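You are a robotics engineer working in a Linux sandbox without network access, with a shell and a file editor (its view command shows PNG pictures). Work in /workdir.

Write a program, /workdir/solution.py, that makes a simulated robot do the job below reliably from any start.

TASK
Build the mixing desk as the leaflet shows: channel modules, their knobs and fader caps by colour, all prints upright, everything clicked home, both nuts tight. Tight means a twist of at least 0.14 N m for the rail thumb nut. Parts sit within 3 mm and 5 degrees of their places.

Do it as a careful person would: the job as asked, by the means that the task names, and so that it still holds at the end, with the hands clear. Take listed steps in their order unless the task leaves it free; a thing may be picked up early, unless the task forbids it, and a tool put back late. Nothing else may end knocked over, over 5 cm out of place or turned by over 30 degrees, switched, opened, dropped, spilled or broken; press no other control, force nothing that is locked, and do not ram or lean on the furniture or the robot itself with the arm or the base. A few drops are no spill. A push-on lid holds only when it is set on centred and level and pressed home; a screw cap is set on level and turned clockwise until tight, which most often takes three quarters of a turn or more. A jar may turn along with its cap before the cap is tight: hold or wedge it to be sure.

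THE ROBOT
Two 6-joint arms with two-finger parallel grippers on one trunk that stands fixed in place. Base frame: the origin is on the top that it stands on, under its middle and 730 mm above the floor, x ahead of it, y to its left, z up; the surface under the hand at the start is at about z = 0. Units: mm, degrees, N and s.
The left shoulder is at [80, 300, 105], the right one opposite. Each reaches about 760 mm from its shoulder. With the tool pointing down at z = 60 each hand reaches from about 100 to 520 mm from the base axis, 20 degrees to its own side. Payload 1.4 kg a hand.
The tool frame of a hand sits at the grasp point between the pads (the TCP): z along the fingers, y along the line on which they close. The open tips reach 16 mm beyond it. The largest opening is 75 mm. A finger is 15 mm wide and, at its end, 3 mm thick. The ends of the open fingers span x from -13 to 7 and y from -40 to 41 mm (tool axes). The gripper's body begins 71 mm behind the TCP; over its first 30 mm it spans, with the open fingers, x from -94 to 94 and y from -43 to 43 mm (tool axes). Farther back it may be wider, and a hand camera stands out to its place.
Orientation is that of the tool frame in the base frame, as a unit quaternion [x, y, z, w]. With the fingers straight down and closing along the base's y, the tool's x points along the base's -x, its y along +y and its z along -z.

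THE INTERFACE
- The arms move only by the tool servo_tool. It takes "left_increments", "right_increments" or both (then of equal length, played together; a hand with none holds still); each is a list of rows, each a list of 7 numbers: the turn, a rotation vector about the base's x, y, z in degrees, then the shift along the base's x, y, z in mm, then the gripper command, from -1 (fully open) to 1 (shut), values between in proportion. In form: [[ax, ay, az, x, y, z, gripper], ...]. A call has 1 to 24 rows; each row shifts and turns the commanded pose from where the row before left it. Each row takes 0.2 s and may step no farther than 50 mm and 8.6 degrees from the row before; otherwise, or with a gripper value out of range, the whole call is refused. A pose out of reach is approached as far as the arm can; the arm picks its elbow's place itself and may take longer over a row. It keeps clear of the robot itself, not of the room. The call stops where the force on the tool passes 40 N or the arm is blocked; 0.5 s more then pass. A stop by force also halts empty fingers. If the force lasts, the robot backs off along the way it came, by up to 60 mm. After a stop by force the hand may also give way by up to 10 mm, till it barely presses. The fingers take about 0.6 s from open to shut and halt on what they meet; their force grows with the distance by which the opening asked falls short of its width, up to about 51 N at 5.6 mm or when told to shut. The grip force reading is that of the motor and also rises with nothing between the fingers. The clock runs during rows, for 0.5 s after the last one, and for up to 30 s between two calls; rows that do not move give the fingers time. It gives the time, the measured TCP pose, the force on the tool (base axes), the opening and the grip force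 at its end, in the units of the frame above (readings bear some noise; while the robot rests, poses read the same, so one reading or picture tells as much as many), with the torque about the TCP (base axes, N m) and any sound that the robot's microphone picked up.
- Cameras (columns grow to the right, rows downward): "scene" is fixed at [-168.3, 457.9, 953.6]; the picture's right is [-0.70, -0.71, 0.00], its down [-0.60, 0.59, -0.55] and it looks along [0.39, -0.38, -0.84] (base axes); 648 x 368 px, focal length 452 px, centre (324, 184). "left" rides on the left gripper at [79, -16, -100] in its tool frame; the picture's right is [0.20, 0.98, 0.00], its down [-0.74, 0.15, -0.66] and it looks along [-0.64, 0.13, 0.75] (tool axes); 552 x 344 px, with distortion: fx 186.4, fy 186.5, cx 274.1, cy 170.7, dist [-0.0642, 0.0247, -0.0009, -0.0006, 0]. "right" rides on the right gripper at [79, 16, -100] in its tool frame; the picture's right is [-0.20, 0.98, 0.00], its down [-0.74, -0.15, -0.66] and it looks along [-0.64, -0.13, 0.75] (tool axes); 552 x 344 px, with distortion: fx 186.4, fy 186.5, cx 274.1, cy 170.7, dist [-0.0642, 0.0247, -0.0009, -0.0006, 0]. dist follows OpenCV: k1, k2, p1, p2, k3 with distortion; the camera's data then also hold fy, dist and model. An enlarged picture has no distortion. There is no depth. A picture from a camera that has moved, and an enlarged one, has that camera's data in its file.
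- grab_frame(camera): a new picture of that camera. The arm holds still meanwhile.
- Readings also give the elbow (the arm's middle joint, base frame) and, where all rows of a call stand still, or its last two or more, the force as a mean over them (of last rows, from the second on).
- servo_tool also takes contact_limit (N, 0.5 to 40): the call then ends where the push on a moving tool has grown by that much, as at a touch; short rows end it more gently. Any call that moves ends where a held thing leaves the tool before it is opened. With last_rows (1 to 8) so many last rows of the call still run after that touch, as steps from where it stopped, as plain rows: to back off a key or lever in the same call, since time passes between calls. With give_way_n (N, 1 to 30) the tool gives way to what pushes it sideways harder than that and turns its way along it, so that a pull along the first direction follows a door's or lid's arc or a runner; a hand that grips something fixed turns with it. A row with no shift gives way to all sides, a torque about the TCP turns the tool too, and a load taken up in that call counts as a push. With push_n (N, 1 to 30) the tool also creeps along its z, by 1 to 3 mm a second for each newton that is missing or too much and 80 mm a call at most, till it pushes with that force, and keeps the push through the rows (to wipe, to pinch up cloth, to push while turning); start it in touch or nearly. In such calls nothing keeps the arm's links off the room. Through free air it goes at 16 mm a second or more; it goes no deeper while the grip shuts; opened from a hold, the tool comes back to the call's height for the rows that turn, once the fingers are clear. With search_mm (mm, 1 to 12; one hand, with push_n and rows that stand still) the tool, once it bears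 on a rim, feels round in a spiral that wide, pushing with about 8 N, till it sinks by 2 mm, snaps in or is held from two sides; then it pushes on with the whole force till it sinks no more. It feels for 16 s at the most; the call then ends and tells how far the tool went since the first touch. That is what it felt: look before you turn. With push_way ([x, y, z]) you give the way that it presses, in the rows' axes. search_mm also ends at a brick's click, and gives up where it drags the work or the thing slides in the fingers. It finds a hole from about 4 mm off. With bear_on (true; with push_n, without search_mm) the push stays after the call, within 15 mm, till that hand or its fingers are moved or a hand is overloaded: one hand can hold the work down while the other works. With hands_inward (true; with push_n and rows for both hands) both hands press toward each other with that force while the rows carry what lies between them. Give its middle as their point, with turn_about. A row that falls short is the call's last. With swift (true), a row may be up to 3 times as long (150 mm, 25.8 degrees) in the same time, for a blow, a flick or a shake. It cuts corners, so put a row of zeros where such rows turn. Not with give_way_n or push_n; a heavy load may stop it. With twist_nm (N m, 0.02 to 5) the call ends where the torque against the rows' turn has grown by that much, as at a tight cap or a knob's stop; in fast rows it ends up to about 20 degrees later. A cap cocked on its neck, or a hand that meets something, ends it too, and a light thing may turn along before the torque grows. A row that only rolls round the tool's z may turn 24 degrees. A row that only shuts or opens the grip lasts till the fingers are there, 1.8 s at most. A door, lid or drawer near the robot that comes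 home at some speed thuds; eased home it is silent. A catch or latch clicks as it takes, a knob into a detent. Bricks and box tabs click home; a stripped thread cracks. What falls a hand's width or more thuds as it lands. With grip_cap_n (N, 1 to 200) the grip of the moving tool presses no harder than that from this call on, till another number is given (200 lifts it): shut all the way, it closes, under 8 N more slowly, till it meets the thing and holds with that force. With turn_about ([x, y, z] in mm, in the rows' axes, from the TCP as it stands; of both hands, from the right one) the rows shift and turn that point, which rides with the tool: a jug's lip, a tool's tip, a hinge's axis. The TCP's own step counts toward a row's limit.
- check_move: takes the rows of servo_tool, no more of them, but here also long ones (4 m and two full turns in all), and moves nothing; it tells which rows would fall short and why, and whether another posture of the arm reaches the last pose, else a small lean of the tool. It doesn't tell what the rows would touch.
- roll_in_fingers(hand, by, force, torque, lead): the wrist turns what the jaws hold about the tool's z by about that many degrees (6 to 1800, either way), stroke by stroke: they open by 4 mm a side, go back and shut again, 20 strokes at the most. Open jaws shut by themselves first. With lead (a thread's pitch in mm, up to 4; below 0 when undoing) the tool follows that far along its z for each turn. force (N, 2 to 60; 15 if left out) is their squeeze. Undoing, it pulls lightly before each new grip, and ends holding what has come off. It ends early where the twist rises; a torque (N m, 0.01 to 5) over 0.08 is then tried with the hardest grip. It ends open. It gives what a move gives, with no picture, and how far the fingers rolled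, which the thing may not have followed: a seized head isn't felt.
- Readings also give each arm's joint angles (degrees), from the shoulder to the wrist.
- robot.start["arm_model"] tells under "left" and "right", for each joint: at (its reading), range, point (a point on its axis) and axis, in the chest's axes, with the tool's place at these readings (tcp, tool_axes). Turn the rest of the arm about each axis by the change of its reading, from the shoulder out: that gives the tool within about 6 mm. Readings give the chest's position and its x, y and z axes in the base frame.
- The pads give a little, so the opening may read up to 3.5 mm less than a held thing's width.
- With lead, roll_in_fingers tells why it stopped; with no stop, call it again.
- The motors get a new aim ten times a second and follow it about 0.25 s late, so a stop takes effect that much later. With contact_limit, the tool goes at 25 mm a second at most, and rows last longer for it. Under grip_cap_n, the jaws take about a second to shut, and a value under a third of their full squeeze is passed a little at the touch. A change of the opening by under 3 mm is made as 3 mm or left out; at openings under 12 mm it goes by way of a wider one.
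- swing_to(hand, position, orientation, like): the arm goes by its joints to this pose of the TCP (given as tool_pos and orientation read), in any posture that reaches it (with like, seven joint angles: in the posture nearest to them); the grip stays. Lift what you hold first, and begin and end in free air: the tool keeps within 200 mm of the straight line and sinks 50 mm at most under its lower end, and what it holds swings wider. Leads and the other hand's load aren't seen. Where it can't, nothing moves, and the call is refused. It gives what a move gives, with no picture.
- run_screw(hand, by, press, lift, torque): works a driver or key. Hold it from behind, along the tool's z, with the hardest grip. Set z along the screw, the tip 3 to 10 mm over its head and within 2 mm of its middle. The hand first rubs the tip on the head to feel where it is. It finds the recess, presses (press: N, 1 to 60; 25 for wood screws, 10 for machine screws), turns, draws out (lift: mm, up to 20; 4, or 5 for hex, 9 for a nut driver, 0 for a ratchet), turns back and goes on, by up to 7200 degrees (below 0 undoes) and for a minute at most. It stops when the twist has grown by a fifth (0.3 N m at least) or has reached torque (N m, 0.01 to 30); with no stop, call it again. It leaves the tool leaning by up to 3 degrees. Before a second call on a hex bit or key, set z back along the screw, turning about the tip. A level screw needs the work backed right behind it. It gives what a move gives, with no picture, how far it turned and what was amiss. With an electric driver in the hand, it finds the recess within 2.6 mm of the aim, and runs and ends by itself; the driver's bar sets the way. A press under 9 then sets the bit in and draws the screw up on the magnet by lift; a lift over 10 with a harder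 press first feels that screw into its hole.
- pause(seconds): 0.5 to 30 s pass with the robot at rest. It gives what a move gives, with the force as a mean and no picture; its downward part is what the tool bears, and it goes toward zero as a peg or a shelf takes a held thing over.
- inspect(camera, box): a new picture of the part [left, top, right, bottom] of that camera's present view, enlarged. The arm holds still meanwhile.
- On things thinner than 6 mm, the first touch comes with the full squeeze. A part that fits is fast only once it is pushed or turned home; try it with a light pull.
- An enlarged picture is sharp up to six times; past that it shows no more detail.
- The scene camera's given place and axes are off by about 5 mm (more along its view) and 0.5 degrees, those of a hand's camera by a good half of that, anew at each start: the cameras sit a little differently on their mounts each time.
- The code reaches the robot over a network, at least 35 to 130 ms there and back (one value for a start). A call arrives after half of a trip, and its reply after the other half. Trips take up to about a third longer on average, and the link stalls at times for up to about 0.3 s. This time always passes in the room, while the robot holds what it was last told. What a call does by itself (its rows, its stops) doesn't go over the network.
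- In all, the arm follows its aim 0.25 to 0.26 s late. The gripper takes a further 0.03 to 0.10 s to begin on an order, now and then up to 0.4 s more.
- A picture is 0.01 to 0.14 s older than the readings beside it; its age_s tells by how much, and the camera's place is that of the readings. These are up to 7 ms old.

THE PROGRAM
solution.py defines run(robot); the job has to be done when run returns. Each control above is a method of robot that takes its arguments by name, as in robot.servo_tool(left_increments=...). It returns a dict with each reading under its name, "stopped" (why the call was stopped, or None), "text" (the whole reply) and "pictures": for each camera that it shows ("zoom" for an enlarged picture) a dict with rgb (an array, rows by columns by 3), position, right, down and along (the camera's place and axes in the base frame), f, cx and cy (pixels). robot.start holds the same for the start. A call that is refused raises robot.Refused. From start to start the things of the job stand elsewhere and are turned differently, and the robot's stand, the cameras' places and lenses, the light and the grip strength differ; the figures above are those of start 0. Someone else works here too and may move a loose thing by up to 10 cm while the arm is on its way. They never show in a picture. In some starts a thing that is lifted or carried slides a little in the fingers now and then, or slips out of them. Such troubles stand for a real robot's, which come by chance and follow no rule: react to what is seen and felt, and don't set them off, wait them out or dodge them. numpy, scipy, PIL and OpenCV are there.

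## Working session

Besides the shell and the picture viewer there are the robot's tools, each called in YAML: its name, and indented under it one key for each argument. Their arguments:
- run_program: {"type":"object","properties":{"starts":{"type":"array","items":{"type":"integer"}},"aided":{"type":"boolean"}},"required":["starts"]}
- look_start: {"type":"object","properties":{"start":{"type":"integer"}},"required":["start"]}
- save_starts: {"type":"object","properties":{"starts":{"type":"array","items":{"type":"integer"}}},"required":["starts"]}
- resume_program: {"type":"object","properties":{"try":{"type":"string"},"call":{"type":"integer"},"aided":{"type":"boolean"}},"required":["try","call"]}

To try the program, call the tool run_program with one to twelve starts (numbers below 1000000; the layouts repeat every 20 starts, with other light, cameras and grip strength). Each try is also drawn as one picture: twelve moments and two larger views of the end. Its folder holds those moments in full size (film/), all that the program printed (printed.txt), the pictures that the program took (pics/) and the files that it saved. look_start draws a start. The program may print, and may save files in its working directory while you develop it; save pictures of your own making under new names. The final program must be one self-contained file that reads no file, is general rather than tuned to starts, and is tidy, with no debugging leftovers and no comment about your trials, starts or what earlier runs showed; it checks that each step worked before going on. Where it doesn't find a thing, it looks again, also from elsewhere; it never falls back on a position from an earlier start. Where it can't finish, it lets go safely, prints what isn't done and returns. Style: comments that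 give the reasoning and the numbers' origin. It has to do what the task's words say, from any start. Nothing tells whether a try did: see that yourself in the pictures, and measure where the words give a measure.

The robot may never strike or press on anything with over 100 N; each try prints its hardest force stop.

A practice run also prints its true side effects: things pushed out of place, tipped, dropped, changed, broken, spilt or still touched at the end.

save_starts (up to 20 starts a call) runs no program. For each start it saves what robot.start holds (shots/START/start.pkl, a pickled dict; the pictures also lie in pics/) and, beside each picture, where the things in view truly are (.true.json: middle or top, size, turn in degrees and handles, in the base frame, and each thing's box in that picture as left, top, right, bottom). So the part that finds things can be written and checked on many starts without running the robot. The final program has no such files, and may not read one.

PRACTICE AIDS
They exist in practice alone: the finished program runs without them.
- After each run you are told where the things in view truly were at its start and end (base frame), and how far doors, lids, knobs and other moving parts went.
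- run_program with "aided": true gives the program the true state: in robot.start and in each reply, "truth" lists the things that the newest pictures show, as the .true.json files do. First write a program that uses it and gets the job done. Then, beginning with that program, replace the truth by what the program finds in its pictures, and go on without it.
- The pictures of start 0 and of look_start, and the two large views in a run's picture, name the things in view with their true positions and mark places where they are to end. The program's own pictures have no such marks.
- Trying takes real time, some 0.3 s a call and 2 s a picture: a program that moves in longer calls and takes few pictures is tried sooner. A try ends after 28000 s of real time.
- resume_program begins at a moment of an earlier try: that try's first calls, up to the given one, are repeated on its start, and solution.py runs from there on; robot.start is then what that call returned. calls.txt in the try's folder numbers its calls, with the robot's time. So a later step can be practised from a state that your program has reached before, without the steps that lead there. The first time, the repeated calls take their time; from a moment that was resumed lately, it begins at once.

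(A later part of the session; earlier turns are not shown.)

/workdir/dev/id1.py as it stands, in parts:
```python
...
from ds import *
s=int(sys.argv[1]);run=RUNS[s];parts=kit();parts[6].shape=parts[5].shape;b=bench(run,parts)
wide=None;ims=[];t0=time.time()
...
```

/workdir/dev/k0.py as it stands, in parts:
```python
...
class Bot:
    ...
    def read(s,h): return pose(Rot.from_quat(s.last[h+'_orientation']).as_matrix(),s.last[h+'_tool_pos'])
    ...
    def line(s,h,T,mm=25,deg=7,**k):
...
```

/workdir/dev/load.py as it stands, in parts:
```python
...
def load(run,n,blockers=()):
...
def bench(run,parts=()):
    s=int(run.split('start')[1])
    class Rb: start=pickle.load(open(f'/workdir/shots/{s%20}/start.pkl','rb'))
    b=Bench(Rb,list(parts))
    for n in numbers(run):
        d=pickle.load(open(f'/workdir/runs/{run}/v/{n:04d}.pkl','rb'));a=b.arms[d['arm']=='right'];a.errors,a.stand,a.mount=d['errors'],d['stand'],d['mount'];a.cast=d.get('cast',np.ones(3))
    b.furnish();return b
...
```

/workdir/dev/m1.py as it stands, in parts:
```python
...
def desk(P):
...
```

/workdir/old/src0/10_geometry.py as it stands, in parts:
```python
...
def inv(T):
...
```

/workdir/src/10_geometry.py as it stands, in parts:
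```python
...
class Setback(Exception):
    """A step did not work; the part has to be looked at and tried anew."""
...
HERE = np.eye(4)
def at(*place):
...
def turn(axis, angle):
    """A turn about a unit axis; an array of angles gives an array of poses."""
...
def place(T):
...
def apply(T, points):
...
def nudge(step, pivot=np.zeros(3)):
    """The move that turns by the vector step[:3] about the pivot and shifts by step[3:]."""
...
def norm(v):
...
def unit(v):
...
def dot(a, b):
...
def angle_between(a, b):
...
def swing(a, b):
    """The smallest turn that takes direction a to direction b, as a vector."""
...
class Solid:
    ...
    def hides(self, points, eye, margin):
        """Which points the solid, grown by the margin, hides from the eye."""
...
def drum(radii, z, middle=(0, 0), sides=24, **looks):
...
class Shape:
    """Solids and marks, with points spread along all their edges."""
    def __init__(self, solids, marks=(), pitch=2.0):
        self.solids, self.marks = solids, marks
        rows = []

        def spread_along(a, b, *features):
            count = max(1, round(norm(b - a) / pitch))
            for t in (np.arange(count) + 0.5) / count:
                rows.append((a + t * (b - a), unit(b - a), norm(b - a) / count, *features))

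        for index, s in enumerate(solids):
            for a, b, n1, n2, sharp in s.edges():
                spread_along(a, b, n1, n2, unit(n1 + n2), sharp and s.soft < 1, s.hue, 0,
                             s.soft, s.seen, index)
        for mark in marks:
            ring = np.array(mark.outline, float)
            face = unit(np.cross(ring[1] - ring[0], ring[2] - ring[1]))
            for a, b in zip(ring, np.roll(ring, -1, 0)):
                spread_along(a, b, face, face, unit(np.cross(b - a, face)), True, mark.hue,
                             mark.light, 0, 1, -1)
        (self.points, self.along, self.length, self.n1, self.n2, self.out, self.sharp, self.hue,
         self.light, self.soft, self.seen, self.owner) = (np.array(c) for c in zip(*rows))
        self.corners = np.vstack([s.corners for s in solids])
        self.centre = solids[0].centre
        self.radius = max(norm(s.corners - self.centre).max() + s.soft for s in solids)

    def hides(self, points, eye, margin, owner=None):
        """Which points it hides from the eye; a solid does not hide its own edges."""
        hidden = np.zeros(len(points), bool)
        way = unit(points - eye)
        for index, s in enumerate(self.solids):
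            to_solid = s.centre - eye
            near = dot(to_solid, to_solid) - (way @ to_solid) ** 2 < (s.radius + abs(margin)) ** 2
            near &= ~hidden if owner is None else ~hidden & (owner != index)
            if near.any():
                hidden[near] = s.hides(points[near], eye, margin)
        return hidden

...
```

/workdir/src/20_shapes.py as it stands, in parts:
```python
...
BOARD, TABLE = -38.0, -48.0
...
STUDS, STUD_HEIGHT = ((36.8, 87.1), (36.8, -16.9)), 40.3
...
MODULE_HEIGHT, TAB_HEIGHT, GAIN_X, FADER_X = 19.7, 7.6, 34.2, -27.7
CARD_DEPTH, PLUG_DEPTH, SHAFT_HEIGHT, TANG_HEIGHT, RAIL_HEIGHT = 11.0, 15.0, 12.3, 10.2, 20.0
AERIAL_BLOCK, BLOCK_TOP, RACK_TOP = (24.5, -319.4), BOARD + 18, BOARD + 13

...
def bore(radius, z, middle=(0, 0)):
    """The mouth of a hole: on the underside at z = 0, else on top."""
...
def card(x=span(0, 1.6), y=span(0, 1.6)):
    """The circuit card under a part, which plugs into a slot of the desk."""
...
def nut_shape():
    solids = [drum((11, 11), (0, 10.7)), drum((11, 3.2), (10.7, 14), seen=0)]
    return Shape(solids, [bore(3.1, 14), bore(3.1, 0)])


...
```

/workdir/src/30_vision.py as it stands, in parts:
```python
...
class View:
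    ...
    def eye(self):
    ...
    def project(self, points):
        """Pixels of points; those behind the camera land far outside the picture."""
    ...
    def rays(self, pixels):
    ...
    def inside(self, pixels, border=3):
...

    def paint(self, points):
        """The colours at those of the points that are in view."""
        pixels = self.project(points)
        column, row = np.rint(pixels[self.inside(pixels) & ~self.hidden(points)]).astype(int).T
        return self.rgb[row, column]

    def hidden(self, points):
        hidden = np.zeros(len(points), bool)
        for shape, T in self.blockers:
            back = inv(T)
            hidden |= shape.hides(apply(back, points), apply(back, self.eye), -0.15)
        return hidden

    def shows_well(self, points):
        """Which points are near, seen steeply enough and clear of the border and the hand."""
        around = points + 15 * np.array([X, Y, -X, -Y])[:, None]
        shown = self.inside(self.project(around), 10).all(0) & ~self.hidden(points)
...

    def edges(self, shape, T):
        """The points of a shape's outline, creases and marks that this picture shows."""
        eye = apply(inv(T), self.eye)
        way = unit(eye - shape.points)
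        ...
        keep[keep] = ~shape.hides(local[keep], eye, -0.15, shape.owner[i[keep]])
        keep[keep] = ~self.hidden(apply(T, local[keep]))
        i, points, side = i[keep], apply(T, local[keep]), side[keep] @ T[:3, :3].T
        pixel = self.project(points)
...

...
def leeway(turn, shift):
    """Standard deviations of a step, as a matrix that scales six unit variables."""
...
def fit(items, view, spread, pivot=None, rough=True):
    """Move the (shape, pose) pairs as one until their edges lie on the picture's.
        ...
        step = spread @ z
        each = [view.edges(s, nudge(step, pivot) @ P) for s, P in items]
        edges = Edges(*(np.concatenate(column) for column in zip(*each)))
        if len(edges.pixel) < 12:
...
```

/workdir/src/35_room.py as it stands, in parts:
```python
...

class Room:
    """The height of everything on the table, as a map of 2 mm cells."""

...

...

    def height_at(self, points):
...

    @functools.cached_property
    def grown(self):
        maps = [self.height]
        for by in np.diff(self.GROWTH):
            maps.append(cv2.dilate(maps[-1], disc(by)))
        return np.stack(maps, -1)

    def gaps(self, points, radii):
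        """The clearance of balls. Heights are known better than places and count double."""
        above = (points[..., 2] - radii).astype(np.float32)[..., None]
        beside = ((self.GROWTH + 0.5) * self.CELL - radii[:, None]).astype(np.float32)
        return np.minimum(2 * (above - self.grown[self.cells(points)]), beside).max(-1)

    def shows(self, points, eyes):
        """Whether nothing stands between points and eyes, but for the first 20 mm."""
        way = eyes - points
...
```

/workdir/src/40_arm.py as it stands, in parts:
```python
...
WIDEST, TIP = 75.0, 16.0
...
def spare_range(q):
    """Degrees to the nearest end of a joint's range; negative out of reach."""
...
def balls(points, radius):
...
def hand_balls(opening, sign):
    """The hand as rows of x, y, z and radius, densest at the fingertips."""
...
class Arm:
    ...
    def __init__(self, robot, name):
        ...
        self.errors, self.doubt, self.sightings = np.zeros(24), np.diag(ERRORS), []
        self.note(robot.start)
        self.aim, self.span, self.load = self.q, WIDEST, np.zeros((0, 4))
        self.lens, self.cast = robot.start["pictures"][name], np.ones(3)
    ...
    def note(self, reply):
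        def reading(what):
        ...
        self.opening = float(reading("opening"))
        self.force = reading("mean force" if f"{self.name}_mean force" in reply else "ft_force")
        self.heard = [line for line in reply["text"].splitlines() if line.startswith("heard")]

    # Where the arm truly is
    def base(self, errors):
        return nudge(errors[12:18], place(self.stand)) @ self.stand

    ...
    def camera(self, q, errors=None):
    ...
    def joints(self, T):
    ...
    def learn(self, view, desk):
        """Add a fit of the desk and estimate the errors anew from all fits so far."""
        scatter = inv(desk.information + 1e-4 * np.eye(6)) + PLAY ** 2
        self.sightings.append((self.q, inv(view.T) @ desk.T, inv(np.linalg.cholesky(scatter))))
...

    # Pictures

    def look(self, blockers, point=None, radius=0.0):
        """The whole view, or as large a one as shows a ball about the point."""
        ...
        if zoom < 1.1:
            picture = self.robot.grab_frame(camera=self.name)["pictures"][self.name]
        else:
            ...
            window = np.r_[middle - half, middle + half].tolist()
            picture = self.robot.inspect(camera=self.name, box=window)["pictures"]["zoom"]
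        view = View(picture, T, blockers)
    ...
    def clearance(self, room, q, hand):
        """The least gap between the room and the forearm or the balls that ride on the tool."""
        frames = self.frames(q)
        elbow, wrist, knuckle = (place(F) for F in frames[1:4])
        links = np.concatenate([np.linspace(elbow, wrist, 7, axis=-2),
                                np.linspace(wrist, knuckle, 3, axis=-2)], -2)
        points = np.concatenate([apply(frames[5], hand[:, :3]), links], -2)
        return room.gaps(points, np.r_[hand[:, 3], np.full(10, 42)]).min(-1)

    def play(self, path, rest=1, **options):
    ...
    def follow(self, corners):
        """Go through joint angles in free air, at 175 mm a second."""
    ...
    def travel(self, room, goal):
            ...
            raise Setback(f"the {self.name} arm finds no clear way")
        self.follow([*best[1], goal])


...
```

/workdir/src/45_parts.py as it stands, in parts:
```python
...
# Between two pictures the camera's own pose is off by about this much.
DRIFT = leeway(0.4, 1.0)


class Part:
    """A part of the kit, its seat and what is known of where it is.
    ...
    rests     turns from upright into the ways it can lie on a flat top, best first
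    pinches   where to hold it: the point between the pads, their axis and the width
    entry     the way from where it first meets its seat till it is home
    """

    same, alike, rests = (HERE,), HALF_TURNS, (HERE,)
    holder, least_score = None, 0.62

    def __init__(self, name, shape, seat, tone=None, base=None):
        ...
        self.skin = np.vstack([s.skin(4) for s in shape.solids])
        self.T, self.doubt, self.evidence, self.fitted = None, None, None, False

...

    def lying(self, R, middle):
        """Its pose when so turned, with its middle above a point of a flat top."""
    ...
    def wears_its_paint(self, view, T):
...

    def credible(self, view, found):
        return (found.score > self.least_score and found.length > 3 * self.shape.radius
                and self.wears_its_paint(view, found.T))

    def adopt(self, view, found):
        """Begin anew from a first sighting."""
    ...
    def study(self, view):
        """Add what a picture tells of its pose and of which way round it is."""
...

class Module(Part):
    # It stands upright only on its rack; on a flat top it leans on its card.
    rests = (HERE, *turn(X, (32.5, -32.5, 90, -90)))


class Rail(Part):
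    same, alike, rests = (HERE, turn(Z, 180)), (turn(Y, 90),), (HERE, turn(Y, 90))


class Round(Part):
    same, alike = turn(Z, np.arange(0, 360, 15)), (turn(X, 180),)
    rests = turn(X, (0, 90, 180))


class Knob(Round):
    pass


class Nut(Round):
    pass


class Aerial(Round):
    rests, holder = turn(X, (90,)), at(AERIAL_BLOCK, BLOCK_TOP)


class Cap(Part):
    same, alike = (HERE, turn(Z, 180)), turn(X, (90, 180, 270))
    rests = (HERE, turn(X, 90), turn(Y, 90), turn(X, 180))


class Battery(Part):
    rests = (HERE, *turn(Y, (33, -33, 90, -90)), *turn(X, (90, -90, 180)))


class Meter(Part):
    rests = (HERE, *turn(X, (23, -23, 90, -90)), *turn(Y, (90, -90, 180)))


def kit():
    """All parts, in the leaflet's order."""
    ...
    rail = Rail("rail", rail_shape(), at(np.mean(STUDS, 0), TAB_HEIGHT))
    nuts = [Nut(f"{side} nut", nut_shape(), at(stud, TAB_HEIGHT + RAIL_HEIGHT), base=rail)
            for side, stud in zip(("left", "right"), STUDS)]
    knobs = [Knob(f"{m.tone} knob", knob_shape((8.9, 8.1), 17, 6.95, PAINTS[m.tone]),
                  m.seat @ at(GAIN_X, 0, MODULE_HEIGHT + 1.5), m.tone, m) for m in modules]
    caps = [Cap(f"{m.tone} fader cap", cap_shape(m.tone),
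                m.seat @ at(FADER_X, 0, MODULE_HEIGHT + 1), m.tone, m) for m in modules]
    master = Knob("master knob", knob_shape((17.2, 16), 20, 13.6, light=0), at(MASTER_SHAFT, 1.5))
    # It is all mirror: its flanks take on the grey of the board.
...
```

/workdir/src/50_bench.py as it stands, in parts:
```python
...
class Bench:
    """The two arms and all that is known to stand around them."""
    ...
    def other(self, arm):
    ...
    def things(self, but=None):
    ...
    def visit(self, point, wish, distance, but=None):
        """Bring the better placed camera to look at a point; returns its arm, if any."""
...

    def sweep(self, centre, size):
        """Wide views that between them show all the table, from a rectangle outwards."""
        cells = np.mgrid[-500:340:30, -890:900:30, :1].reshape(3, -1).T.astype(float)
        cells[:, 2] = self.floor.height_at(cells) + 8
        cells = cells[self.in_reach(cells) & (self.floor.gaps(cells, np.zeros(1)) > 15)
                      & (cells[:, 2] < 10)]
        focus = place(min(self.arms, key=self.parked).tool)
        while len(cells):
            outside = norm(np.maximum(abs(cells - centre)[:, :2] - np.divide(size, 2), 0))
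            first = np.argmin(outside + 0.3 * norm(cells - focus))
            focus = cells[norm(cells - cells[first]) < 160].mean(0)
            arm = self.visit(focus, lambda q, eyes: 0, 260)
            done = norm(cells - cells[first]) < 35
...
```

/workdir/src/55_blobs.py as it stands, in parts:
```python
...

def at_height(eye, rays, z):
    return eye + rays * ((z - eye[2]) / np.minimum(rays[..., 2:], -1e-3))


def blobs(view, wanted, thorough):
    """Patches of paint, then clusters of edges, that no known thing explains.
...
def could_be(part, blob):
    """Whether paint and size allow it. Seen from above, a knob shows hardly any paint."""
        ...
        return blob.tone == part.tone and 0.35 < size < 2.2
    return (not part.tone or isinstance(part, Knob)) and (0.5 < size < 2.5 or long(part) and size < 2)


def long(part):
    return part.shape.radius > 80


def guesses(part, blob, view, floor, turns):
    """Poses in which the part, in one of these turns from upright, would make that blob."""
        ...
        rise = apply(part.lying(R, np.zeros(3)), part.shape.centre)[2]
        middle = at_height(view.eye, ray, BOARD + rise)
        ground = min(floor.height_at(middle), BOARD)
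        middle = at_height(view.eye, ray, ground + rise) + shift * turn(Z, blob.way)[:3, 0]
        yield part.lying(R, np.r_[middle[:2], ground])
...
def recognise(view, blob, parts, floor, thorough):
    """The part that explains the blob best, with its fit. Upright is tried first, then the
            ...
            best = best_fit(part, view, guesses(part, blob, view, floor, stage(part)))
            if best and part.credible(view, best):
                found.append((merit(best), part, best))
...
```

View /workdir/view/b.png

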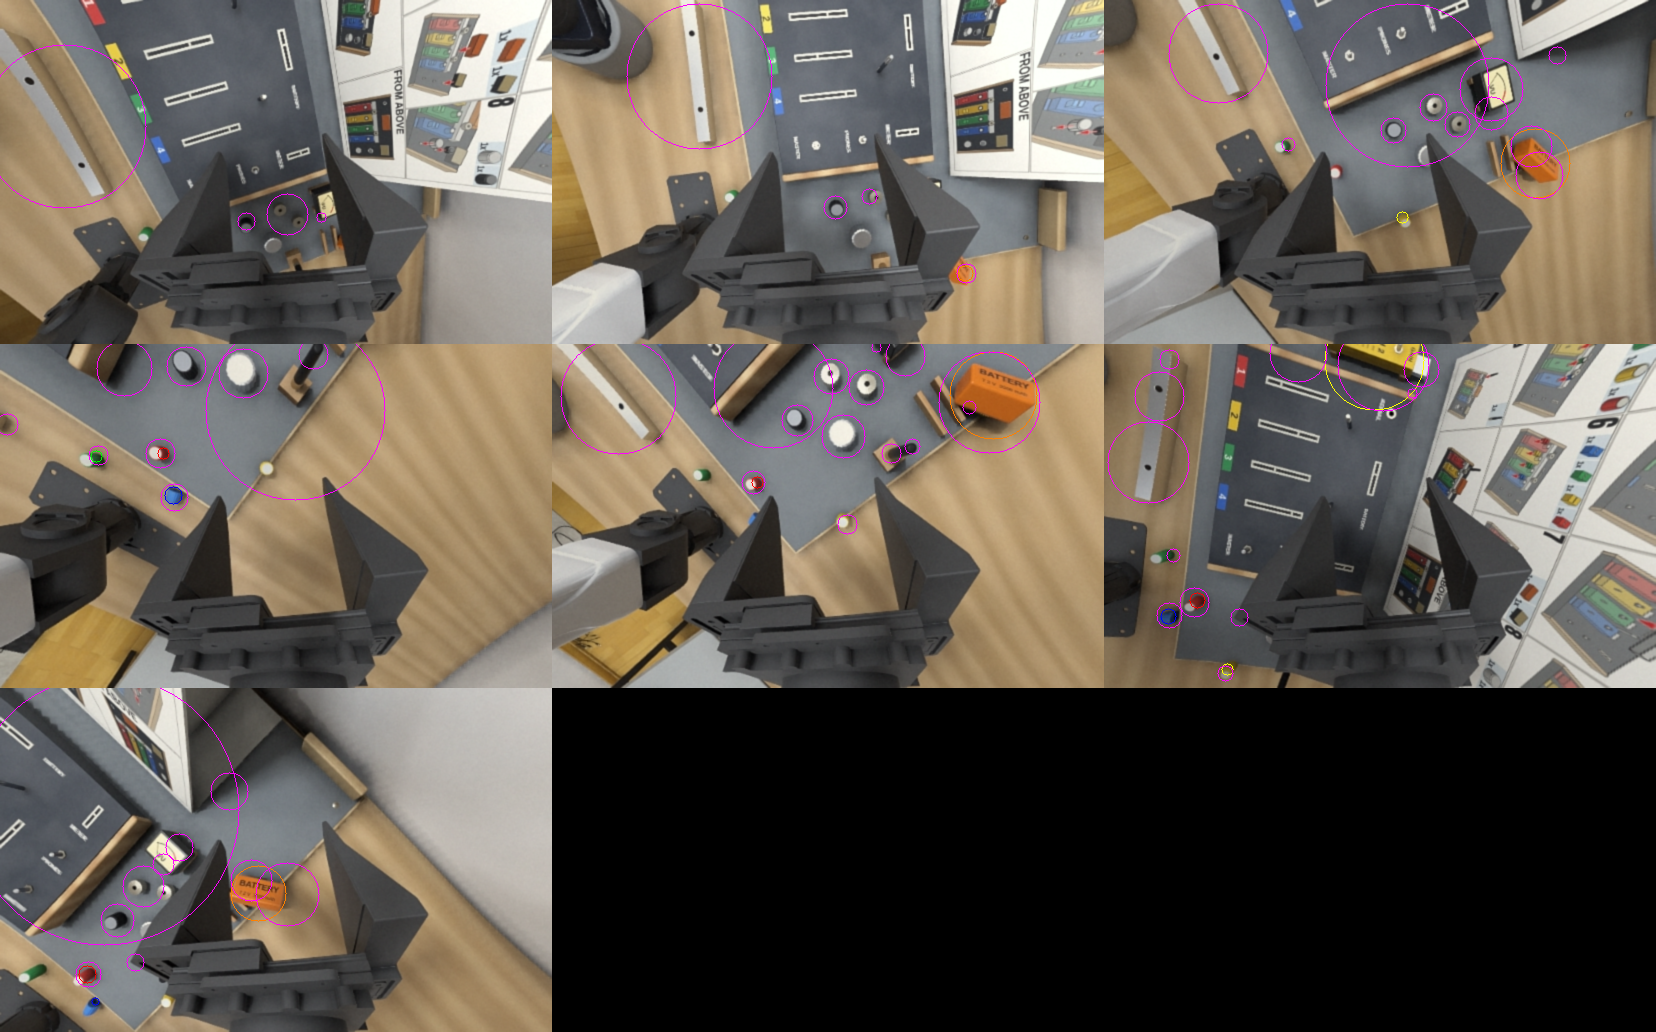

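```bash
cd /workdir; python3 - <<'E'
def sub(f,*pairs):
    s=open(f).read()
    for a,b in pairs:
        assert a in s,(f,a);s=s.replace(a,b)
    open(f,'w').write(s)
sub('src/20_shapes.py',('''    solids = [drum((11, 11), (0, 10.7)), drum((11, 3.2), (10.7, 14), seen=0)]
    return Shape(solids, [bore(3.1, 14), bore(3.1, 0)])''','''    """A knurled drum on a narrower collar."""
    solids = [drum((10.9, 10.9), (3.9, 14.4)), drum((7, 7), (0, 3.9), seen=0.3)]
    return Shape(solids, [bore(3.2, 15), bore(3.2, 0)])'''))
sub('src/30_vision.py',
('''    def hidden(self, points):
        hidden = np.zeros(len(points), bool)
        for shape, T in self.blockers:''','''    def hidden(self, points, others=()):
        hidden = np.zeros(len(points), bool)
        for shape, T in (*self.blockers, *others):'''),
("def edges(self, shape, T):","def edges(self, shape, T, others=()):"),
("~self.hidden(apply(T, local[keep]))","~self.hidden(apply(T, local[keep]), others)"),
('''        each = [view.edges(s, nudge(step, pivot) @ P) for s, P in items]
''','''        moved = [(s, nudge(step, pivot) @ P) for s, P in items]
        each = [view.edges(*item, moved[:k] + moved[k + 1:]) for k, item in enumerate(moved)]
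'''),
('''    def paint(self, points):
        """The colours at those of the points that are in view."""
        pixels = self.project(points)
        column, row = np.rint(pixels[self.inside(pixels) & ~self.hidden(points)]).astype(int).T
''','''    def shows(self, points):
        return self.inside(self.project(points)) & ~self.hidden(points)

    def paint(self, points):
        """The colours at those of the points that are in view."""
        column, row = np.rint(self.project(points[self.shows(points)])).astype(int).T
'''))
sub('src/10_geometry.py',('''        hidden = np.zeros(len(points), bool)
        way = unit(points - eye)
        for index, s in enumerate(self.solids):
            to_solid = s.centre - eye
            near = dot(to_solid, to_solid) - (way @ to_solid) ** 2 < (s.radius + abs(margin)) ** 2
            near &= ~hidden if owner is None else ~hidden & (owner != index)
            if near.any():
                hidden[near] = s.hides(points[near], eye, margin)
''','''        hidden = np.zeros(len(points), bool)
        to_solids = self.balls[:, :3] - eye
        passes = (dot(to_solids, to_solids) - (unit(points - eye) @ to_solids.T) ** 2
                  < (self.balls[:, 3] + abs(margin)) ** 2)
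        for index in np.flatnonzero(passes.any(0)):
            near = passes[:, index] & ~hidden & (owner != index)
            hidden[near] = self.solids[index].hides(points[near], eye, margin)
'''),("margin, owner=None):","margin, owner=-1):"),
('''        self.centre = solids[0].centre
''','''        self.balls = np.array([[*s.centre, s.radius] for s in solids])
        self.centre = solids[0].centre
'''))
sub('src/35_room.py',('''    def shows(self''','''    def ground(self, eye, ray, rise):
        """The height of what a thing lies on whose middle is on the ray, so far above it."""
        points = at_height(eye, ray, np.arange(60, TABLE - 1, -2)[:, None] + rise)
        heights = self.height_at(points)
        height = heights[np.argmax(heights >= points[:, 2] - rise - 0.1)]
        # Parts lie between the racks' bars and beside the block rather than on them.
        return height if height > BLOCK_TOP + 1 else min(height, BOARD)

    def shows(self'''),('''class Room:''','''def at_height(eye, rays, z):
    return eye + rays * ((z - eye[2]) / np.minimum(rays[..., 2:], -1e-3))


class Room:'''))
sub('src/40_arm.py',
('''        self.note(robot.start)
''','''        # What the last picture of the desk says is still amiss just where the hand is.
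        self.shift, self.clicks = HERE, 0
        self.note(robot.start)
'''),
('''        self.force = reading("mean force" if f"{self.name}_mean force" in reply else "ft_force")
        self.heard = [line for line in reply["text"].splitlines() if line.startswith("heard")]
''','''        self.force, self.torque = reading("ft_force"), reading("torque")
        self.listen(reply)

    def listen(self, reply):
        sounds = [line for line in reply["text"].splitlines() if line.startswith("heard")]
        self.clicks += any("snap" in line or "click" in line for line in sounds)
        return reply
'''),
("return nudge(errors[12:18]","return self.shift @ nudge(errors[12:18]"),
('''        scatter = inv(desk''','''        self.shift = HERE
        scatter = inv(desk'''),
('''    # Pictures
''','''    def anchor(self, view, desk):
        """Take the hand to be just where a fit of the desk, made in this posture, puts it."""
        self.shift = inv(desk.T) @ view.T @ inv(self.camera(self.q)) @ self.shift

    # Pictures
'''),
('''self.robot.grab_frame(camera=self.name)["pictures"][self.name]''','''self.listen(self.robot.grab_frame(camera=self.name))["pictures"][self.name]'''),
('''            picture = self.robot.inspect(camera=self.name, box=window)["pictures"]["zoom"]''','''            reply = self.listen(self.robot.inspect(camera=self.name, box=window))
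            picture = reply["pictures"]["zoom"]'''),
('''        """The least gap between the room and the forearm or the balls that ride on the tool."""
        frames = self.frames(q)
        elbow, wrist, knuckle = (place(F) for F in frames[1:4])
''','''        """The least gap between the room and the forearm or the balls that ride on the tool,
        or between those and the upper arm."""
        frames = self.frames(q)
        elbow, wrist, knuckle = (place(F) for F in frames[1:4])
'''),
('''        return room.gaps(points, np.r_[hand[:, 3], np.full(10, 42)]).min(-1)
''','''        own = apply(inv(frames[1]) @ frames[5], hand[:, :3])
        own[..., 2] -= np.clip(own[..., 2], -264, 0)
        return np.minimum(room.gaps(points, np.r_[hand[:, 3], np.full(10, 42)]).min(-1),
                          (norm(own) - hand[:, 3] - 40).min(-1))
'''),
('''        self.follow([*best[1], goal])
''','''        self.shift = HERE
        self.follow([*best[1], goal])
'''))
sub('src/50_bench.py',
('''    def sweep(self, centre, size):
        """Wide views that between them show all the table, from a rectangle outwards."""''','''    def sweep(self, centre, size, margin):
        """Wide views that between them show a rectangle of the table, then a margin round it."""
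        def outside(points):
            return norm(np.maximum(abs(points - centre)[:, :2] - np.divide(size, 2), 0))

        def whim(q, eyes):
            return self.chance.uniform(0, 1, len(q))
'''),
('''        cells = np.mgrid''','''
        cells = np.mgrid'''),
("& (cells[:, 2] < 10)]","& (cells[:, 2] < 10) & (outside(cells) < margin)]"),
('''            outside = norm(np.maximum(abs(cells - centre)[:, :2] - np.divide(size, 2), 0))
            first = np.argmin(outside + ''','''            first = np.argmin(outside(cells) + '''),
("self.visit(focus, lambda q, eyes: 0, 260)","self.visit(focus, whim, 260)"))
s=open('src/50_bench.py').read().replace("len(q))\n\n\n        cells","len(q))\n\n        cells");open('src/50_bench.py','w').write(s)
sub('src/55_blobs.py',('''def at_height(eye, rays, z):
    return eye + rays * ((z - eye[2]) / np.minimum(rays[..., 2:], -1e-3))


''',''),
('''        middle = at_height(view.eye, ray, BOARD + rise)
        ground = min(floor.height_at(middle), BOARD)
''','''        ground = floor.ground(view.eye, ray, rise)
'''),
("if best and part.credible(view, best):","if best and part.credible(view, best, 0.7):"),
('''def long(part):
    return part.shape.radius > 80


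''',''),("long(part)","part.long"))
s=open('src/45_parts.py').read()
s=s.replace('''    def credible(self, view, found):
        return (found.score > self.least_score and found.length > 3 * self.shape.radius
                and self.wears_its_paint(view, found.T))''','''    def credible(self, view, found, share=0.35):
        """Whether a fit is good, with at least that share of the part's upper half in view."""
        points = apply(found.T, self.skin)
        return (found.score > self.least_score and self.wears_its_paint(view, found.T)
                and view.shows(points[points[:, 2] > points[:, 2].mean()]).mean() > share)''')
s=s.replace('''    holder, least_score = None, 0.62
''','''    holder, least_score, long = None, 0.62, False
    stands, lean, depths = True, 24, ((4, 0), (1.5, 0.5), (-1, 1.5))
''')
s=s.replace('''    pinches   where to hold it: the point between the pads, their axis and the width
    entry     the way from where it first meets its seat till it is home
''','''    stands    whether upright is one of these, or needs a rack or a lucky balance
    lean      how far off a rest it may be let go and still fall into it
    pinches   where to hold it: the point between the pads, their axis, the width, a cost
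    depths    how far the fingertips may pass that point, each with a cost
    entry     the way from where it first meets its seat till it is home
    feet      the points that have to meet their holes
''')
a=s.index('class Module(Part)');b=s.index('def kit()')
s=s[:a]+'''class Module(Part):
    # On a flat top it leans on its card; on its side it can be held only ahead of the card.
    rests, stands, lean, long = (HERE, *turn(X, (32.5, -32.5, 90, -90))), False, 16, True
    pinches = [((x, 0, 10), Y, 34.6, abs(x) / 30) for x in (-24, 0, 24)]
    pinches += [((x, 0, 9.85), Z, 19.7, 2) for x in (-50, 51)]
    entry, feet = CARD_DEPTH, [(x, 0, -CARD_DEPTH) for x in (-35, 35)]


class Rail(Part):
    same, alike, rests = (HERE, turn(Z, 180)), (turn(Y, 90),), (HERE, turn(Y, 90))
    lean, long, depths = 32, True, ((4, 0), (0, 0.3), (-3.5, 1))
    pinches = [((0, y, 10), axis, width, abs(y) / 15)
               for y in (-20, 0, 20) for axis, width in ((X, 18), (Z, 20))]
    entry, feet = STUD_HEIGHT - TAB_HEIGHT, [(0, y, 0) for y in (-52, 52)]


class Round(Part):
    same, alike = turn(Z, np.arange(0, 360, 15)), (turn(X, 180),)
    rests, feet = turn(X, (0, 90, 180)), [(0, 0, 0)]


class Knob(Round):
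    entry = SHAFT_HEIGHT - KNOB_GAP

    @property
    def pinches(self):
        return [(self.shape.centre, Y, 2 * norm(self.shape.corners[:, :2]).mean(), 0)]


class Nut(Round):
    # It tips over its collar's edge at 40 degrees.
    lean, pinches = 16, [((0, 0, 9.2), Y, 21.8, 0)]
    entry = STUD_HEIGHT - TAB_HEIGHT - RAIL_HEIGHT


class Aerial(Round):
    rests, stands, holder = turn(X, (0, 90)), False, at(AERIAL_BLOCK, BLOCK_TOP)
    pinches = [((0, 0, z), Y, 13.8 - z / 16, z / 60) for z in (25, 45, 60)]
    entry, feet = PLUG_DEPTH, [(0, 0, -PLUG_DEPTH)]


class Cap(Part):
    same, alike = (HERE, turn(Z, 180)), turn(X, (90, 180, 270))
    rests = (HERE, turn(X, 90), turn(Y, 90), turn(X, 180))
    pinches = [((0, 0, 8), Y, 15.6, 0), ((0, 0, 8), X, 23.6, 0.3), ((0, 0, 8), Z, 16, 1)]
    entry, feet = TANG_HEIGHT - CAP_GAP, [(x, 0, 0) for x in (-4, 4)]


class Battery(Part):
    rests = (HERE, *turn(Y, (33, -33, 90, -90)), *turn(X, (90, -90, 180)))
    stands, lean = False, 8
    # Lengthwise it leaves only 2.5 mm to each open finger.
    pinches = [((0, y, 14), X, 33.8, abs(y) / 30) for y in (-14, 0, 14)]
    pinches += [((0, 0, 13), Y, 70, 2)] + [((0, y, 13), Z, 26, 3) for y in (-29, 29)]
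    entry, feet = CARD_DEPTH, [(0, y, -CARD_DEPTH) for y in (-20, 20)]


class Meter(Part):
    rests = (HERE, *turn(X, (23, -23, 90, -90)), *turn(Y, (90, -90, 180)))
    stands, lean = False, 16
    pinches = [((0, 0, 12), X, 38, 0), ((0, 0, 12), Y, 52, 0.3)]
    entry, feet = CARD_DEPTH, [(x, 0, -CARD_DEPTH) for x in (-14, 14)]


'''+s[b:]
s=s.replace("MODULE_HEIGHT + 1.5)","MODULE_HEIGHT + KNOB_GAP)").replace("MODULE_HEIGHT + 1)","MODULE_HEIGHT + CAP_GAP)").replace("SHAFT, 1.5)","SHAFT, KNOB_GAP)")
s=s.replace('''    nuts = [Nut(f"{side} nut", nut_shape(), at(''','''    nut = nut_shape()
    nuts = [Nut(f"{side} nut", nut, at(''')
s=s.replace('''    def lying(self''','''    @functools.cached_property
    def holds(self):
        """Tool poses in its frame at which only the pads touch it, with widths and costs."""
        holds = []
        for middle, axis, width, cost in self.pinches:
            hand = hand_balls(round(width + 2), 1)
            sideways = at(middle) @ nudge(np.r_[swing(Y, axis), 0, 0, 0])
            for flip, angle, (depth, toll) in itertools.product(
                    (0,) if isinstance(self, Round) else (0, 180), range(0, 360, 15), self.depths):
                T = sideways @ turn(Y, angle) @ turn(Z, flip) @ at(0, 0, depth - TIP)
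                if (self.shape.gaps(apply(T, hand[:, :3])) - hand[:, 3] / 2).min() > -0.5:
                    holds.append((T, width, cost + toll))
        return Holds(*(np.array(column) for column in zip(*holds)))

    def lying(self''')
s=s.replace('''DRIFT = leeway(0.4, 1.0)
''','''DRIFT = leeway(0.4, 1.0)

Holds = namedtuple("Holds", "T width cost")
''')
open('src/45_parts.py','w').write(s)
sub('src/20_shapes.py',("AERIAL_BLOCK, BLOCK_TOP,","KNOB_GAP, CAP_GAP = 1.5, 1.0\nAERIAL_BLOCK, BLOCK_TOP,"))
E
cat >> src/55_blobs.py <<'E'


class Scout(Bench):
    """Finds the loose parts."""

    def missing(self):
        return [part for part in self.parts if part.T is None]

    def identify(self, arm, view, thorough):
        """Enlarge all that a wide view does not explain and try the missing parts on it."""
        def enlarged(point, radius):
            return arm.look(self.things(), point, radius + 15)

        for part in self.missing():
            if part.holder is not None and view.shows_well(place(part.holder)[None] + 20 * Z)[0]:
                zoom = enlarged(apply(part.holder, part.shape.centre), part.shape.radius)
                found = fit([(part.shape, part.holder)], zoom, leeway(1, 1.5))
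                if part.credible(zoom, found, 0.7):
                    part.adopt(zoom, found)
                    view.blockers.append((part.shape, part.T))
        floor = Room([(p.shape, p.T) for p in self.parts if p.fitted], self.floor)
        for blob in blobs(view, self.in_reach, thorough):
            parts = [part for part in self.missing() if could_be(part, blob)]
            ray = unit(blob.middle - view.eye)
            middle = at_height(view.eye, ray, floor.ground(view.eye, ray, 8) + 8)
            if view.hidden(middle[None])[0] or norm(middle - view.eye) > 450:
                continue
            picture = view
            part, found = recognise(view, blob, [p for p in parts if p.long], floor, thorough)
            short = [p for p in parts if not p.long]
            if short and not part:
                picture = enlarged(middle, max(blob.radius, *(p.shape.radius for p in short)))
                part, found = recognise(picture, blob, short, floor, thorough)
            if part:
                part.adopt(picture, found)
                view.blockers.append((part.shape, part.T))

    def survey(self, wanted, centre, size):
        """Search about a rectangle till the wanted parts are found; twice, then everywhere."""
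        for margin, thorough in ((130, False), (130, True), (2000, True)):
            for arm, view in self.sweep(centre, size, margin):
                self.identify(arm, view, thorough)
                if all(part.T is not None for part in wanted):
                    return

    def inspect(self, arm, part):
        """Look at a part from where the arm is; forget its place if it is not there."""
        if not part.study(arm.look(self.things(but=part), part.middle, part.shape.radius + 12)):
            part.last_seen, part.T = part.middle, None
        return part.T is not None

    def find(self, part):
        """Know where a part is and, from up to four sides, which way round."""
        if part.T is None:
            self.survey([part], part.last_seen, (100, 100))
        bearings = []

        def elsewhere(q, eyes):
            aside = eyes - part.middle
            apart = [angle_between(aside[:, :2], bearing) for bearing in bearings]
            return ((angle_between(aside, Z) - 45) / 12) ** 2 - np.min(apart or [0], 0) / 25

        while part.T is not None and not part.sure and len(bearings) < 4:
            arm = self.visit(part.middle, elsewhere, 220, but=part)
            if not arm:
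                break
            bearings.append(place(arm.camera(arm.q))[:2] - part.middle[:2])
            self.inspect(arm, part)
        if part.T is None:
            raise Setback("it is not to be found")
E
sed -i 's/        self.T, self.doubt, self.evidence, self.fitted = None, None, None, False/        self.T, self.doubt, self.evidence, self.fitted = None, None, None, False\n        self.last_seen = np.zeros(3)/' src/45_parts.py
cat > src/60_planner.py <<'E'


# --------------------------------------------------------------------------
# Choosing how to hold a part, and where to put it down for a better hold
# --------------------------------------------------------------------------

# Each open finger stands so far off the part. The hand comes in and leaves along its
# fingers by BACK; a part is lifted by LIFT and lined up HOVER above its seat's rim.
FINGER_GAP, BACK, LIFT, HOVER = 4.5, 35.0, 28.0, 2.5

Plan = namedtuple("Plan", "cost arm tool width")
NO_PLAN = Plan(np.inf, None, None, None)


def open_for(width):
    return np.minimum(np.rint(width + 2 * FINGER_GAP), WIDEST)


def way_out(part, holds):
    """How far the hand has to draw back till its tips have left the part."""
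    return np.maximum(BACK, TIP + 8 - apply(inv(holds), part.shape.corners)[..., 2].min(-1))


def backed(tools, by):
    moved = tools.copy()
    moved[..., :3, 3] -= np.asarray(by)[..., None] * tools[..., :3, 2]
    return moved


class Planner(Scout):
    """Costs are on one scale: 1 is as bad as a hand that leans by 30 degrees."""

    def posture_cost(self, arm, tools, *others):
        """The cost of tool poses, if the arm reaches them and the others that go with them."""
        q = np.array([arm.joints(T) for T in (tools, *others)])
        spare, lean = spare_range(q).min(0), angle_between(tools[..., :3, 2], -Z)
        # A stretched elbow turns far for a small step outwards.
        cost = ((lean / 30) ** 2 + (np.maximum(8 - spare, 0) / 6) ** 2
                + (np.maximum(60 - q[..., 2].min(0), 0) / 20) ** 2)
        return np.where((spare > 1.5) & (lean < 68), cost, np.inf)

    def crowding(self, arm, room, tools, widths):
        """The cost of how near the open hand comes to other things."""
        gaps, openings = np.zeros(len(tools)), open_for(widths)
        for opening in np.unique(openings):
            these = openings == opening
            gaps[these] = arm.clearance(room, arm.joints(tools[these]),
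                                        hand_balls(opening, arm.sign))
        return np.where(gaps > 1, (np.maximum(8 - gaps, 0) / 4) ** 2, np.inf)

    def site(self, arm, room, part, T, holds, rise, toll=0):
        """For each hold, the least cost of having the part at T, and the tool's pose for it.

        There the hand comes and goes both empty and, from a rise above, with the part.
        """
        tools = T @ np.array(part.same)[:, None] @ holds.T
        away = backed(tools, way_out(part, holds.T))
        cost = self.posture_cost(arm, tools, away, at(0, 0, rise) @ tools) + toll
        # The clearance takes longest, so only the easiest postures are tried for it.
        order = np.argsort(cost, None)[:np.isfinite(cost).sum()]
        result = np.full(cost.shape, np.inf)
        for batch in np.array_split(order, range(150, len(order), 150)):
            k = np.unravel_index(batch, cost.shape)
            result[k] = cost[k] + np.maximum(*(self.crowding(arm, room, poses[k], holds.width[k[1]])
                                               for poses in (tools, away)))
            if len(batch) and cost[k][-1] > result.min() + 4:
                break
        turns = result.argmin(0), np.arange(len(holds.T))
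        return result[turns], tools[turns]

    def seating(self, arm, room, part, holds):
        return self.site(arm, room, part, part.seat, holds, part.entry + HOVER + 12)

    def direct(self, part, T, rooms, seatings):
        """The best way to take the part from a pose straight to its seat."""
        plans = []
        for arm, room, toll in zip(self.arms, rooms, seatings):
            cost, tools = self.site(arm, room, part, T, part.holds, LIFT, toll)
            k = cost.argmin()
            plans.append(Plan(cost[k], arm, tools[k], part.holds.width[k]))
        return min(plans, key=lambda plan: plan.cost)

    def attitudes(self, arm, part, hold, width):
        """For each rest, the best way to let go of it: cost, rest, and the tool's pose with
        the part's middle over the origin and all just clear of the plane z = 0."""
        hand = hand_balls(open_for(width), arm.sign)
        for rest in part.rests[not part.stands:]:
            options = []
            for same, lean in itertools.product(part.same, range(0, part.lean + 1, 8)):
                T = part.lying(rest @ same, np.zeros(3))
                middle = apply(T, part.shape.centre)
                upright = swing((T @ hold)[:3, 2], -Z)
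                if norm(upright) - lean > 64:
                    continue
                leaned = nudge(np.r_[unit(upright) * min(lean, norm(upright)), 0, 0, 0], middle) @ T
                rise = max(1 - apply(leaned, part.skin)[:, 2].min(),
                           2 - (apply(leaned @ hold, hand[:, :3])[:, 2] - hand[:, 3]).min())
                options.append(((max(norm(upright) - lean, 0) / 35) ** 2 + (lean / 20) ** 2
                                + (rise / 6) ** 2, T, at(0, 0, rise) @ leaned @ hold))
            if options:
                yield min(options, key=lambda option: option[0])

    def spots(self, arm, room, part, lying, tool, width):
        """Free, flat places to let go in that attitude: the cheapest few, as moves from the
        origin. Places that the other arm reaches as well are better."""
        points = np.mgrid[-260:120:20, -560:561:20, :1].reshape(3, -1).T.astype(float)
        points[:, 2] = room.height_at(points)
        far = sum(((norm((points - place(each.stand))[:, :2]) - 330) / 130) ** 2 * weight
                  for each, weight in ((arm, 1), (self.other(arm), 0.3)))
        free = (points[:, 2] <= BOARD + 1) & (room.gaps(points + 16 * Z, np.zeros(1)) > 24)
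        best = np.flatnonzero(free)[np.argsort(far[free])[:120]]
        moves = np.array([at(points[k]) for k in best])[:, None] @ turn(Z, np.arange(0, 360, 30))
        tools = moves @ tool
        cost = far[best, None] + self.posture_cost(
            arm, tools, backed(tools, BACK), at(0, 0, LIFT) @ tools)
        # Leave room for the fingers all round.
        outline = apply(lying, part.skin)[::5] * (1, 1, 0)
        outline = np.vstack([outline, outline + 14 * unit(outline)])
        for k in zip(*np.unravel_index(np.argsort(cost, None)[:np.isfinite(cost).sum()], cost.shape)):
            if np.ptp(room.height_at(apply(moves[k], outline))) < 1:
                crowding = self.crowding(arm, room, tools[k][None], np.array([width]))[0]
                if np.isfinite(crowding):
                    yield cost[k] + crowding / 4, moves[k]

    def layover(self, arm, part, hold, width, rooms, seatings):
        """Where to put down a part so held that the next hold serves better."""
        room, best = rooms[self.arms.index(arm)], NO_PLAN
        for cost, lying, tool in sorted(self.attitudes(arm, part, hold, width), key=lambda a: a[0]):
            spots = self.spots(arm, room, part, lying, tool, width)
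            for more, move in itertools.islice(spots, 0, 9, 4):
                # Failing a way on to the seat, a lie nearer to upright is a gain.
                if cost + more < best.cost:
                    onward = min(self.direct(part, move @ lying, rooms, seatings).cost,
                                 12 + angle_between(lying[:3, 2], Z) / 6)
                    if cost + more + onward < best.cost:
                        best = Plan(cost + more + onward, arm, move @ tool, width)
        return best

    def outlook(self, part, whim):
        """Each arm's room, and its costs of seating the part by each hold. With a whim, chance
        has a say, so that a hold that has failed is not chosen again and again."""
        rooms = [self.room(arm, but=part) for arm in self.arms]
        return rooms, [self.seating(arm, room, part, part.holds)[0] + part.holds.cost
                       + whim * self.chance.exponential(1, len(part.holds.T))
                       for arm, room in zip(self.arms, rooms)]

    def choose(self, part, whim):
        """The arm and the tool's pose to pick the part up with."""
        rooms, seatings = self.outlook(part, whim)
        best, holds = self.direct(part, part.T, rooms, seatings), part.holds
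        if best.cost < DIRECT_LIMIT:
            return best
        offers = []
        for arm, room in zip(self.arms, rooms):
            toll = holds.cost + whim * self.chance.exponential(1, len(holds.T))
            cost, tools = self.site(arm, room, part, part.T, holds, LIFT, toll)
            for k in np.argsort(cost)[:min(24, np.isfinite(cost).sum())]:
                # A first, quick rating: by how far from upright the part would then lie.
                gains = [more + angle_between(lying[:3, 2], Z) / 15
                         for more, lying, _ in self.attitudes(arm, part, holds.T[k], holds.width[k])]
                offers.append((cost[k] + min(gains, default=np.inf), cost[k], arm, tools[k], k))
        for _, cost, arm, tool, k in sorted(offers, key=lambda offer: offer[0])[:3]:
            cost += self.layover(arm, part, holds.T[k], holds.width[k], rooms, seatings).cost
            if cost < best.cost:
                best = Plan(cost, arm, tool, holds.width[k])
        if not np.isfinite(best.cost):
            raise Setback("no hand can get at it")
        return best
E
sed -i 's/^Plan = namedtuple/# Above this cost, putting a part down on the way is worth a thought.\nDIRECT_LIMIT = 6\n\nPlan = namedtuple/' src/60_planner.py
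python3 - <<'E'
s=open('/workdir/dev/load.py').read().replace("b=Bench(Rb","b=Planner(Rb")
open('/workdir/dev/load.py','w').write(s)
s=open('/workdir/dev/id1.py').read().replace("long(p)","p.long").replace("parts[6].shape=parts[5].shape;","")
s+='''
for p in parts:
    if p.holder is not None: p.T=p.holder
pickle.dump({p.name:p.T for p in parts},open(f'/workdir/dev/found{s}.pkl','wb'))
'''
open('/workdir/dev/id1.py','w').write(s)
E
(for s in 16 4 7 3; do python3 dev/id1.py $s > /tmp/o$s 2>&1; done) & (for s in 19 2 5 12; do python3 dev/id1.py $s >/tmp/o$s 2>&1; done); wait; for s in 16 19 4 2 7 5 3 12; do echo $s; awk '{ok=0} /sc 0.[89]/{ok=1} ok==0' /tmp/o$s | cut -c1-130; done
```

```text
16
49 green knob         sc 0.74 len 136 tilt 0 ev [53. 13.] t 2.2 [-180. -190.  -39.]  
50 left nut           sc 0.76 len 117 tilt 2 ev [62. 32.] t 1.1 [-1.3 -0.   0.8] rail thumb nut 0
54 red module         sc 0.69 len 822 tilt 2 ev [293. 145. 125. 142.] t 0.7 [-1.   5.9 -1.5] red channel mo 0
54 yellow module      sc 0.66 len 874 tilt 1 ev [293. 188. 174. 153.] t 0.6 [-1.6  2.3 -0.6] yellow channel 0
54 green module       sc 0.70 len 714 tilt 1 ev [253.  83.  85.  56.] t 0.4 [ 0.8 10.3 -5. ] green channel  0
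54 blue module        sc 0.77 len 859 tilt 2 ev [362. 199. 206. 188.] t 0.7 [-1.9  1.9  0.4] blue channel m 0
130 yellow knob        sc 0.70 len 136 tilt 0 ev [48. 10.] t 0.7 [3.6 1.4 5.9] yellow channel 0
145 right nut          sc 0.79 len 109 tilt 9 ev [42. 41.] t 0.7 [-0.4 -2.  -1.7] rail thumb nut 0
146 master knob        sc 0.59 len 211 tilt 2 ev [46. 25.] t 0.6 [ -41. -291.  -29.]  
147 blue knob          sc 0.73 len 95 tilt 24 ev [35. 15.] t 0.3 [-111. -287.  -32.]  
missing ['aerial'] 92.84528541564941
19
55 battery            sc 0.76 len 477 tilt 37 ev [197.  87.  87.  51.] t 11.4 [ 0.4 -2.  -4.9] plug-in batter 35
67 blue knob          sc 0.72 len 113 tilt 89 ev [43.  9.] t 2.3 [-0.6 -0.2  1.5] blue channel k 90
74 right nut          sc 0.70 len 117 tilt 0 ev [45. 15.] t 0.8 [-1.9  1.3 -1.5] rail thumb nut 0
76 master knob        sc 0.60 len 182 tilt 2 ev [52. 23.] t 0.7 [  -8. -261.  -29.]  
80 yellow module      sc 0.78 len 856 tilt 3 ev [389. 204. 210. 197.] t 0.6 [-1.1  1.4 -0.7] yellow channel 0
80 blue module        sc 0.79 len 809 tilt 1 ev [364. 188. 197. 197.] t 0.4 [-0.9  1.2 -1.3] blue channel m 0
84 aerial             sc 0.64 len 121 tilt 88 ev [41. 39.] t 0.4 [-49. 147.  -3.]  
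missing ['yellow knob'] 36.082308769226074
4
50 rail               sc 0.76 len 448 tilt 91 ev [184. 137.] t 0.3 [-0.8 -0.3 -0.4] module clamp r 90
59 battery            sc 0.67 len 465 tilt 1 ev [179. 103. 102.  38.] t 13.2 [ 159. -288.  -22.]  
66 right nut          sc 0.77 len 109 tilt 3 ev [53. 47.] t 2.7 [-2.1 -0.2 -1.8] rail thumb nut 0
86 master knob        sc 0.54 len 240 tilt 2 ev [48. 10.] t 0.4 [ -28. -305.  -27.]  
92 yellow module      sc 0.67 len 852 tilt 4 ev [286. 197. 160. 121.] t 1.0 [-8.3 -0.9  1.8] yellow channel 0
102 blue module        sc 0.79 len 846 tilt 1 ev [379. 185. 197. 193.] t 0.9 [-1.9  1.5 -1.8] blue channel m 0
missing ['yellow knob', 'aerial'] 60.363683462142944
2
49 left nut           sc 0.76 len 118 tilt 2 ev [54. 27.] t 4.1 [-1.8  0.4  1.9] rail thumb nut 0
53 red module         sc 0.71 len 838 tilt 2 ev [315. 195. 133. 170.] t 0.4 [ 0.1  3.4 -1.7] red channel mo 0
53 yellow module      sc 0.68 len 857 tilt 2 ev [325. 200. 191. 166.] t 1.1 [ 0.6  3.9 -3. ] yellow channel 0
53 green module       sc 0.71 len 714 tilt 1 ev [260.  86.  84.  75.] t 0.7 [ 2.5  8.6 -5.9] green channel  0
53 blue module        sc 0.77 len 850 tilt 3 ev [368. 190. 187. 175.] t 1.2 [ 0.2  2.8 -2.1] blue channel m 0
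53 rail               sc 0.73 len 303 tilt 2 ev [115. 113.] t 1.5 [-155.   52.  -40.]  
65 master knob        sc 0.56 len 143 tilt 103 ev [12. 37.] t 3.8 [-221. -119.  -33.]  
112 battery            sc 0.74 len 430 tilt 2 ev [172.  85.  98.  38.] t 11.2 [-0.8 -1.9 -0.7] plug-in batter 0
115 right nut          sc 0.75 len 101 tilt 174 ev [38. 38.] t 0.5 [-0.2 -1.6  0.9] rail thumb nut 0
128 yellow knob        sc 0.66 len 99 tilt 5 ev [66. 17.] t 0.2 [-2.1 -2.4  1.8] yellow channel 0
missing ['aerial'] 63.832627058029175
7
67 rail               sc 0.70 len 311 tilt 1 ev [ 97. 109.] t 0.9 [  53. -346.  -44.]  
69 battery            sc 0.71 len 487 tilt 1 ev [177. 110. 113.  36.] t 13.2 [ 173. -340.  -23.]  
73 master knob        sc 0.61 len 220 tilt 3 ev [55.  8.] t 0.4 [ -17. -272.  -29.]  
82 yellow module      sc 0.77 len 871 tilt 1 ev [370. 204. 195. 184.] t 0.6 [-0.9  0.   0.7] yellow channel 0
88 phones knob        sc 0.76 len 104 tilt 112 ev [44. 31.] t 0.2 [-159.   90.  -25.]  
91 red module         sc 0.77 len 862 tilt 2 ev [317. 123. 110. 111.] t 0.6 [-0.3  2.8 -0.5] red channel mo 0
91 green module       sc 0.76 len 764 tilt 1 ev [313. 152. 155. 154.] t 0.7 [-0.2  2.7 -0.7] green channel  0
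missing [] 45.81010723114014
5
83 master knob        sc 0.58 len 203 tilt 8 ev [65. 13.] t 0.4 [ -41. -288.  -29.]  
102 aerial             sc 0.68 len 91 tilt 84 ev [43. 38.] t 0.4 [-119. -351.  -49.]  
105 blue module        sc 0.79 len 753 tilt 1 ev [335. 201. 167. 124.] t 1.7 [-1.1  1.8  1.1] blue channel m 0
114 right nut          sc 0.64 len 104 tilt 80 ev [30. 23.] t 0.3 [109. 318. -27.]  
119 red module         sc 0.77 len 788 tilt 1 ev [341. 216. 194. 130.] t 1.0 [-1.5  1.9  2.4] red channel mo 0
119 green module       sc 0.79 len 661 tilt 3 ev [284. 185. 170. 177.] t 1.4 [-0.6  3.5 -1.3] green channel  0
missing [] 45.80526065826416
3
52 green module       sc 0.72 len 446 tilt 91 ev [204.  91.  88. 152.] t 0.3 [ 41. 442. -38.]  
52 rail               sc 0.65 len 558 tilt 0 ev [172. 169.] t 0.1 [-227.  890.  -40.]  
60 yellow module      sc 0.70 len 783 tilt 1 ev [281. 174. 159. 168.] t 0.5 [-0.7 -1.1  0.5] yellow channel 0
71 red module         sc 0.79 len 793 tilt 2 ev [353. 201. 171. 156.] t 0.3 [-1.1  1.3  0.2] red channel mo 0
113 battery            sc 0.79 len 445 tilt 6 ev [200. 110. 108.  56.] t 5.0 [  87. -279.  -19.]  
115 master knob        sc 0.52 len 181 tilt 2 ev [36.  1.] t 1.9 [ -28. -316.  -31.]  
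129 right nut          sc 0.64 len 98 tilt 69 ev [0. 0.] t 0.4 [-16.3   3.5  -7.1] level meter mo 0
missing ['yellow knob', 'meter', 'aerial'] 44.707950592041016
12
53 meter              sc 0.64 len 211 tilt 102 ev [0. 0. 0. 0.] t 2.9 [  1.  -20.7  -0.7] module clamp r 8
66 master knob        sc 0.68 len 183 tilt 2 ev [58. 10.] t 0.7 [ -21. -313.  -30.]  
70 battery            sc 0.70 len 445 tilt 2 ev [155.  86.  88.  19.] t 13.6 [ 1.  -0.7 -5.8] plug-in batter 0
101 yellow module      sc 0.65 len 739 tilt 0 ev [247. 164. 165. 121.] t 1.0 [ 2.5  0.7 -2.2] yellow channel 0
101 blue module        sc 0.64 len 835 tilt 4 ev [256. 154. 178. 184.] t 1.4 [ 6.   4.5 -5.7] blue channel m 0
112 red module         sc 0.68 len 853 tilt 2 ev [264. 103. 109. 102.] t 0.8 [ 0.5  3.1 -2.6] red channel mo 0
112 green module       sc 0.75 len 847 tilt 0 ev [338. 191. 195. 136.] t 1.0 [ 0.6  2.2 -2.6] green channel  0
165 yellow fader cap   sc 0.68 len 125 tilt 2 ev [43. 53. 45. 53.] t 1.9 [-4.7  2.   2.5] yellow fader c 90
missing ['yellow knob', 'blue fader cap', 'phones knob', 'aerial'] 51.44869899749756
```

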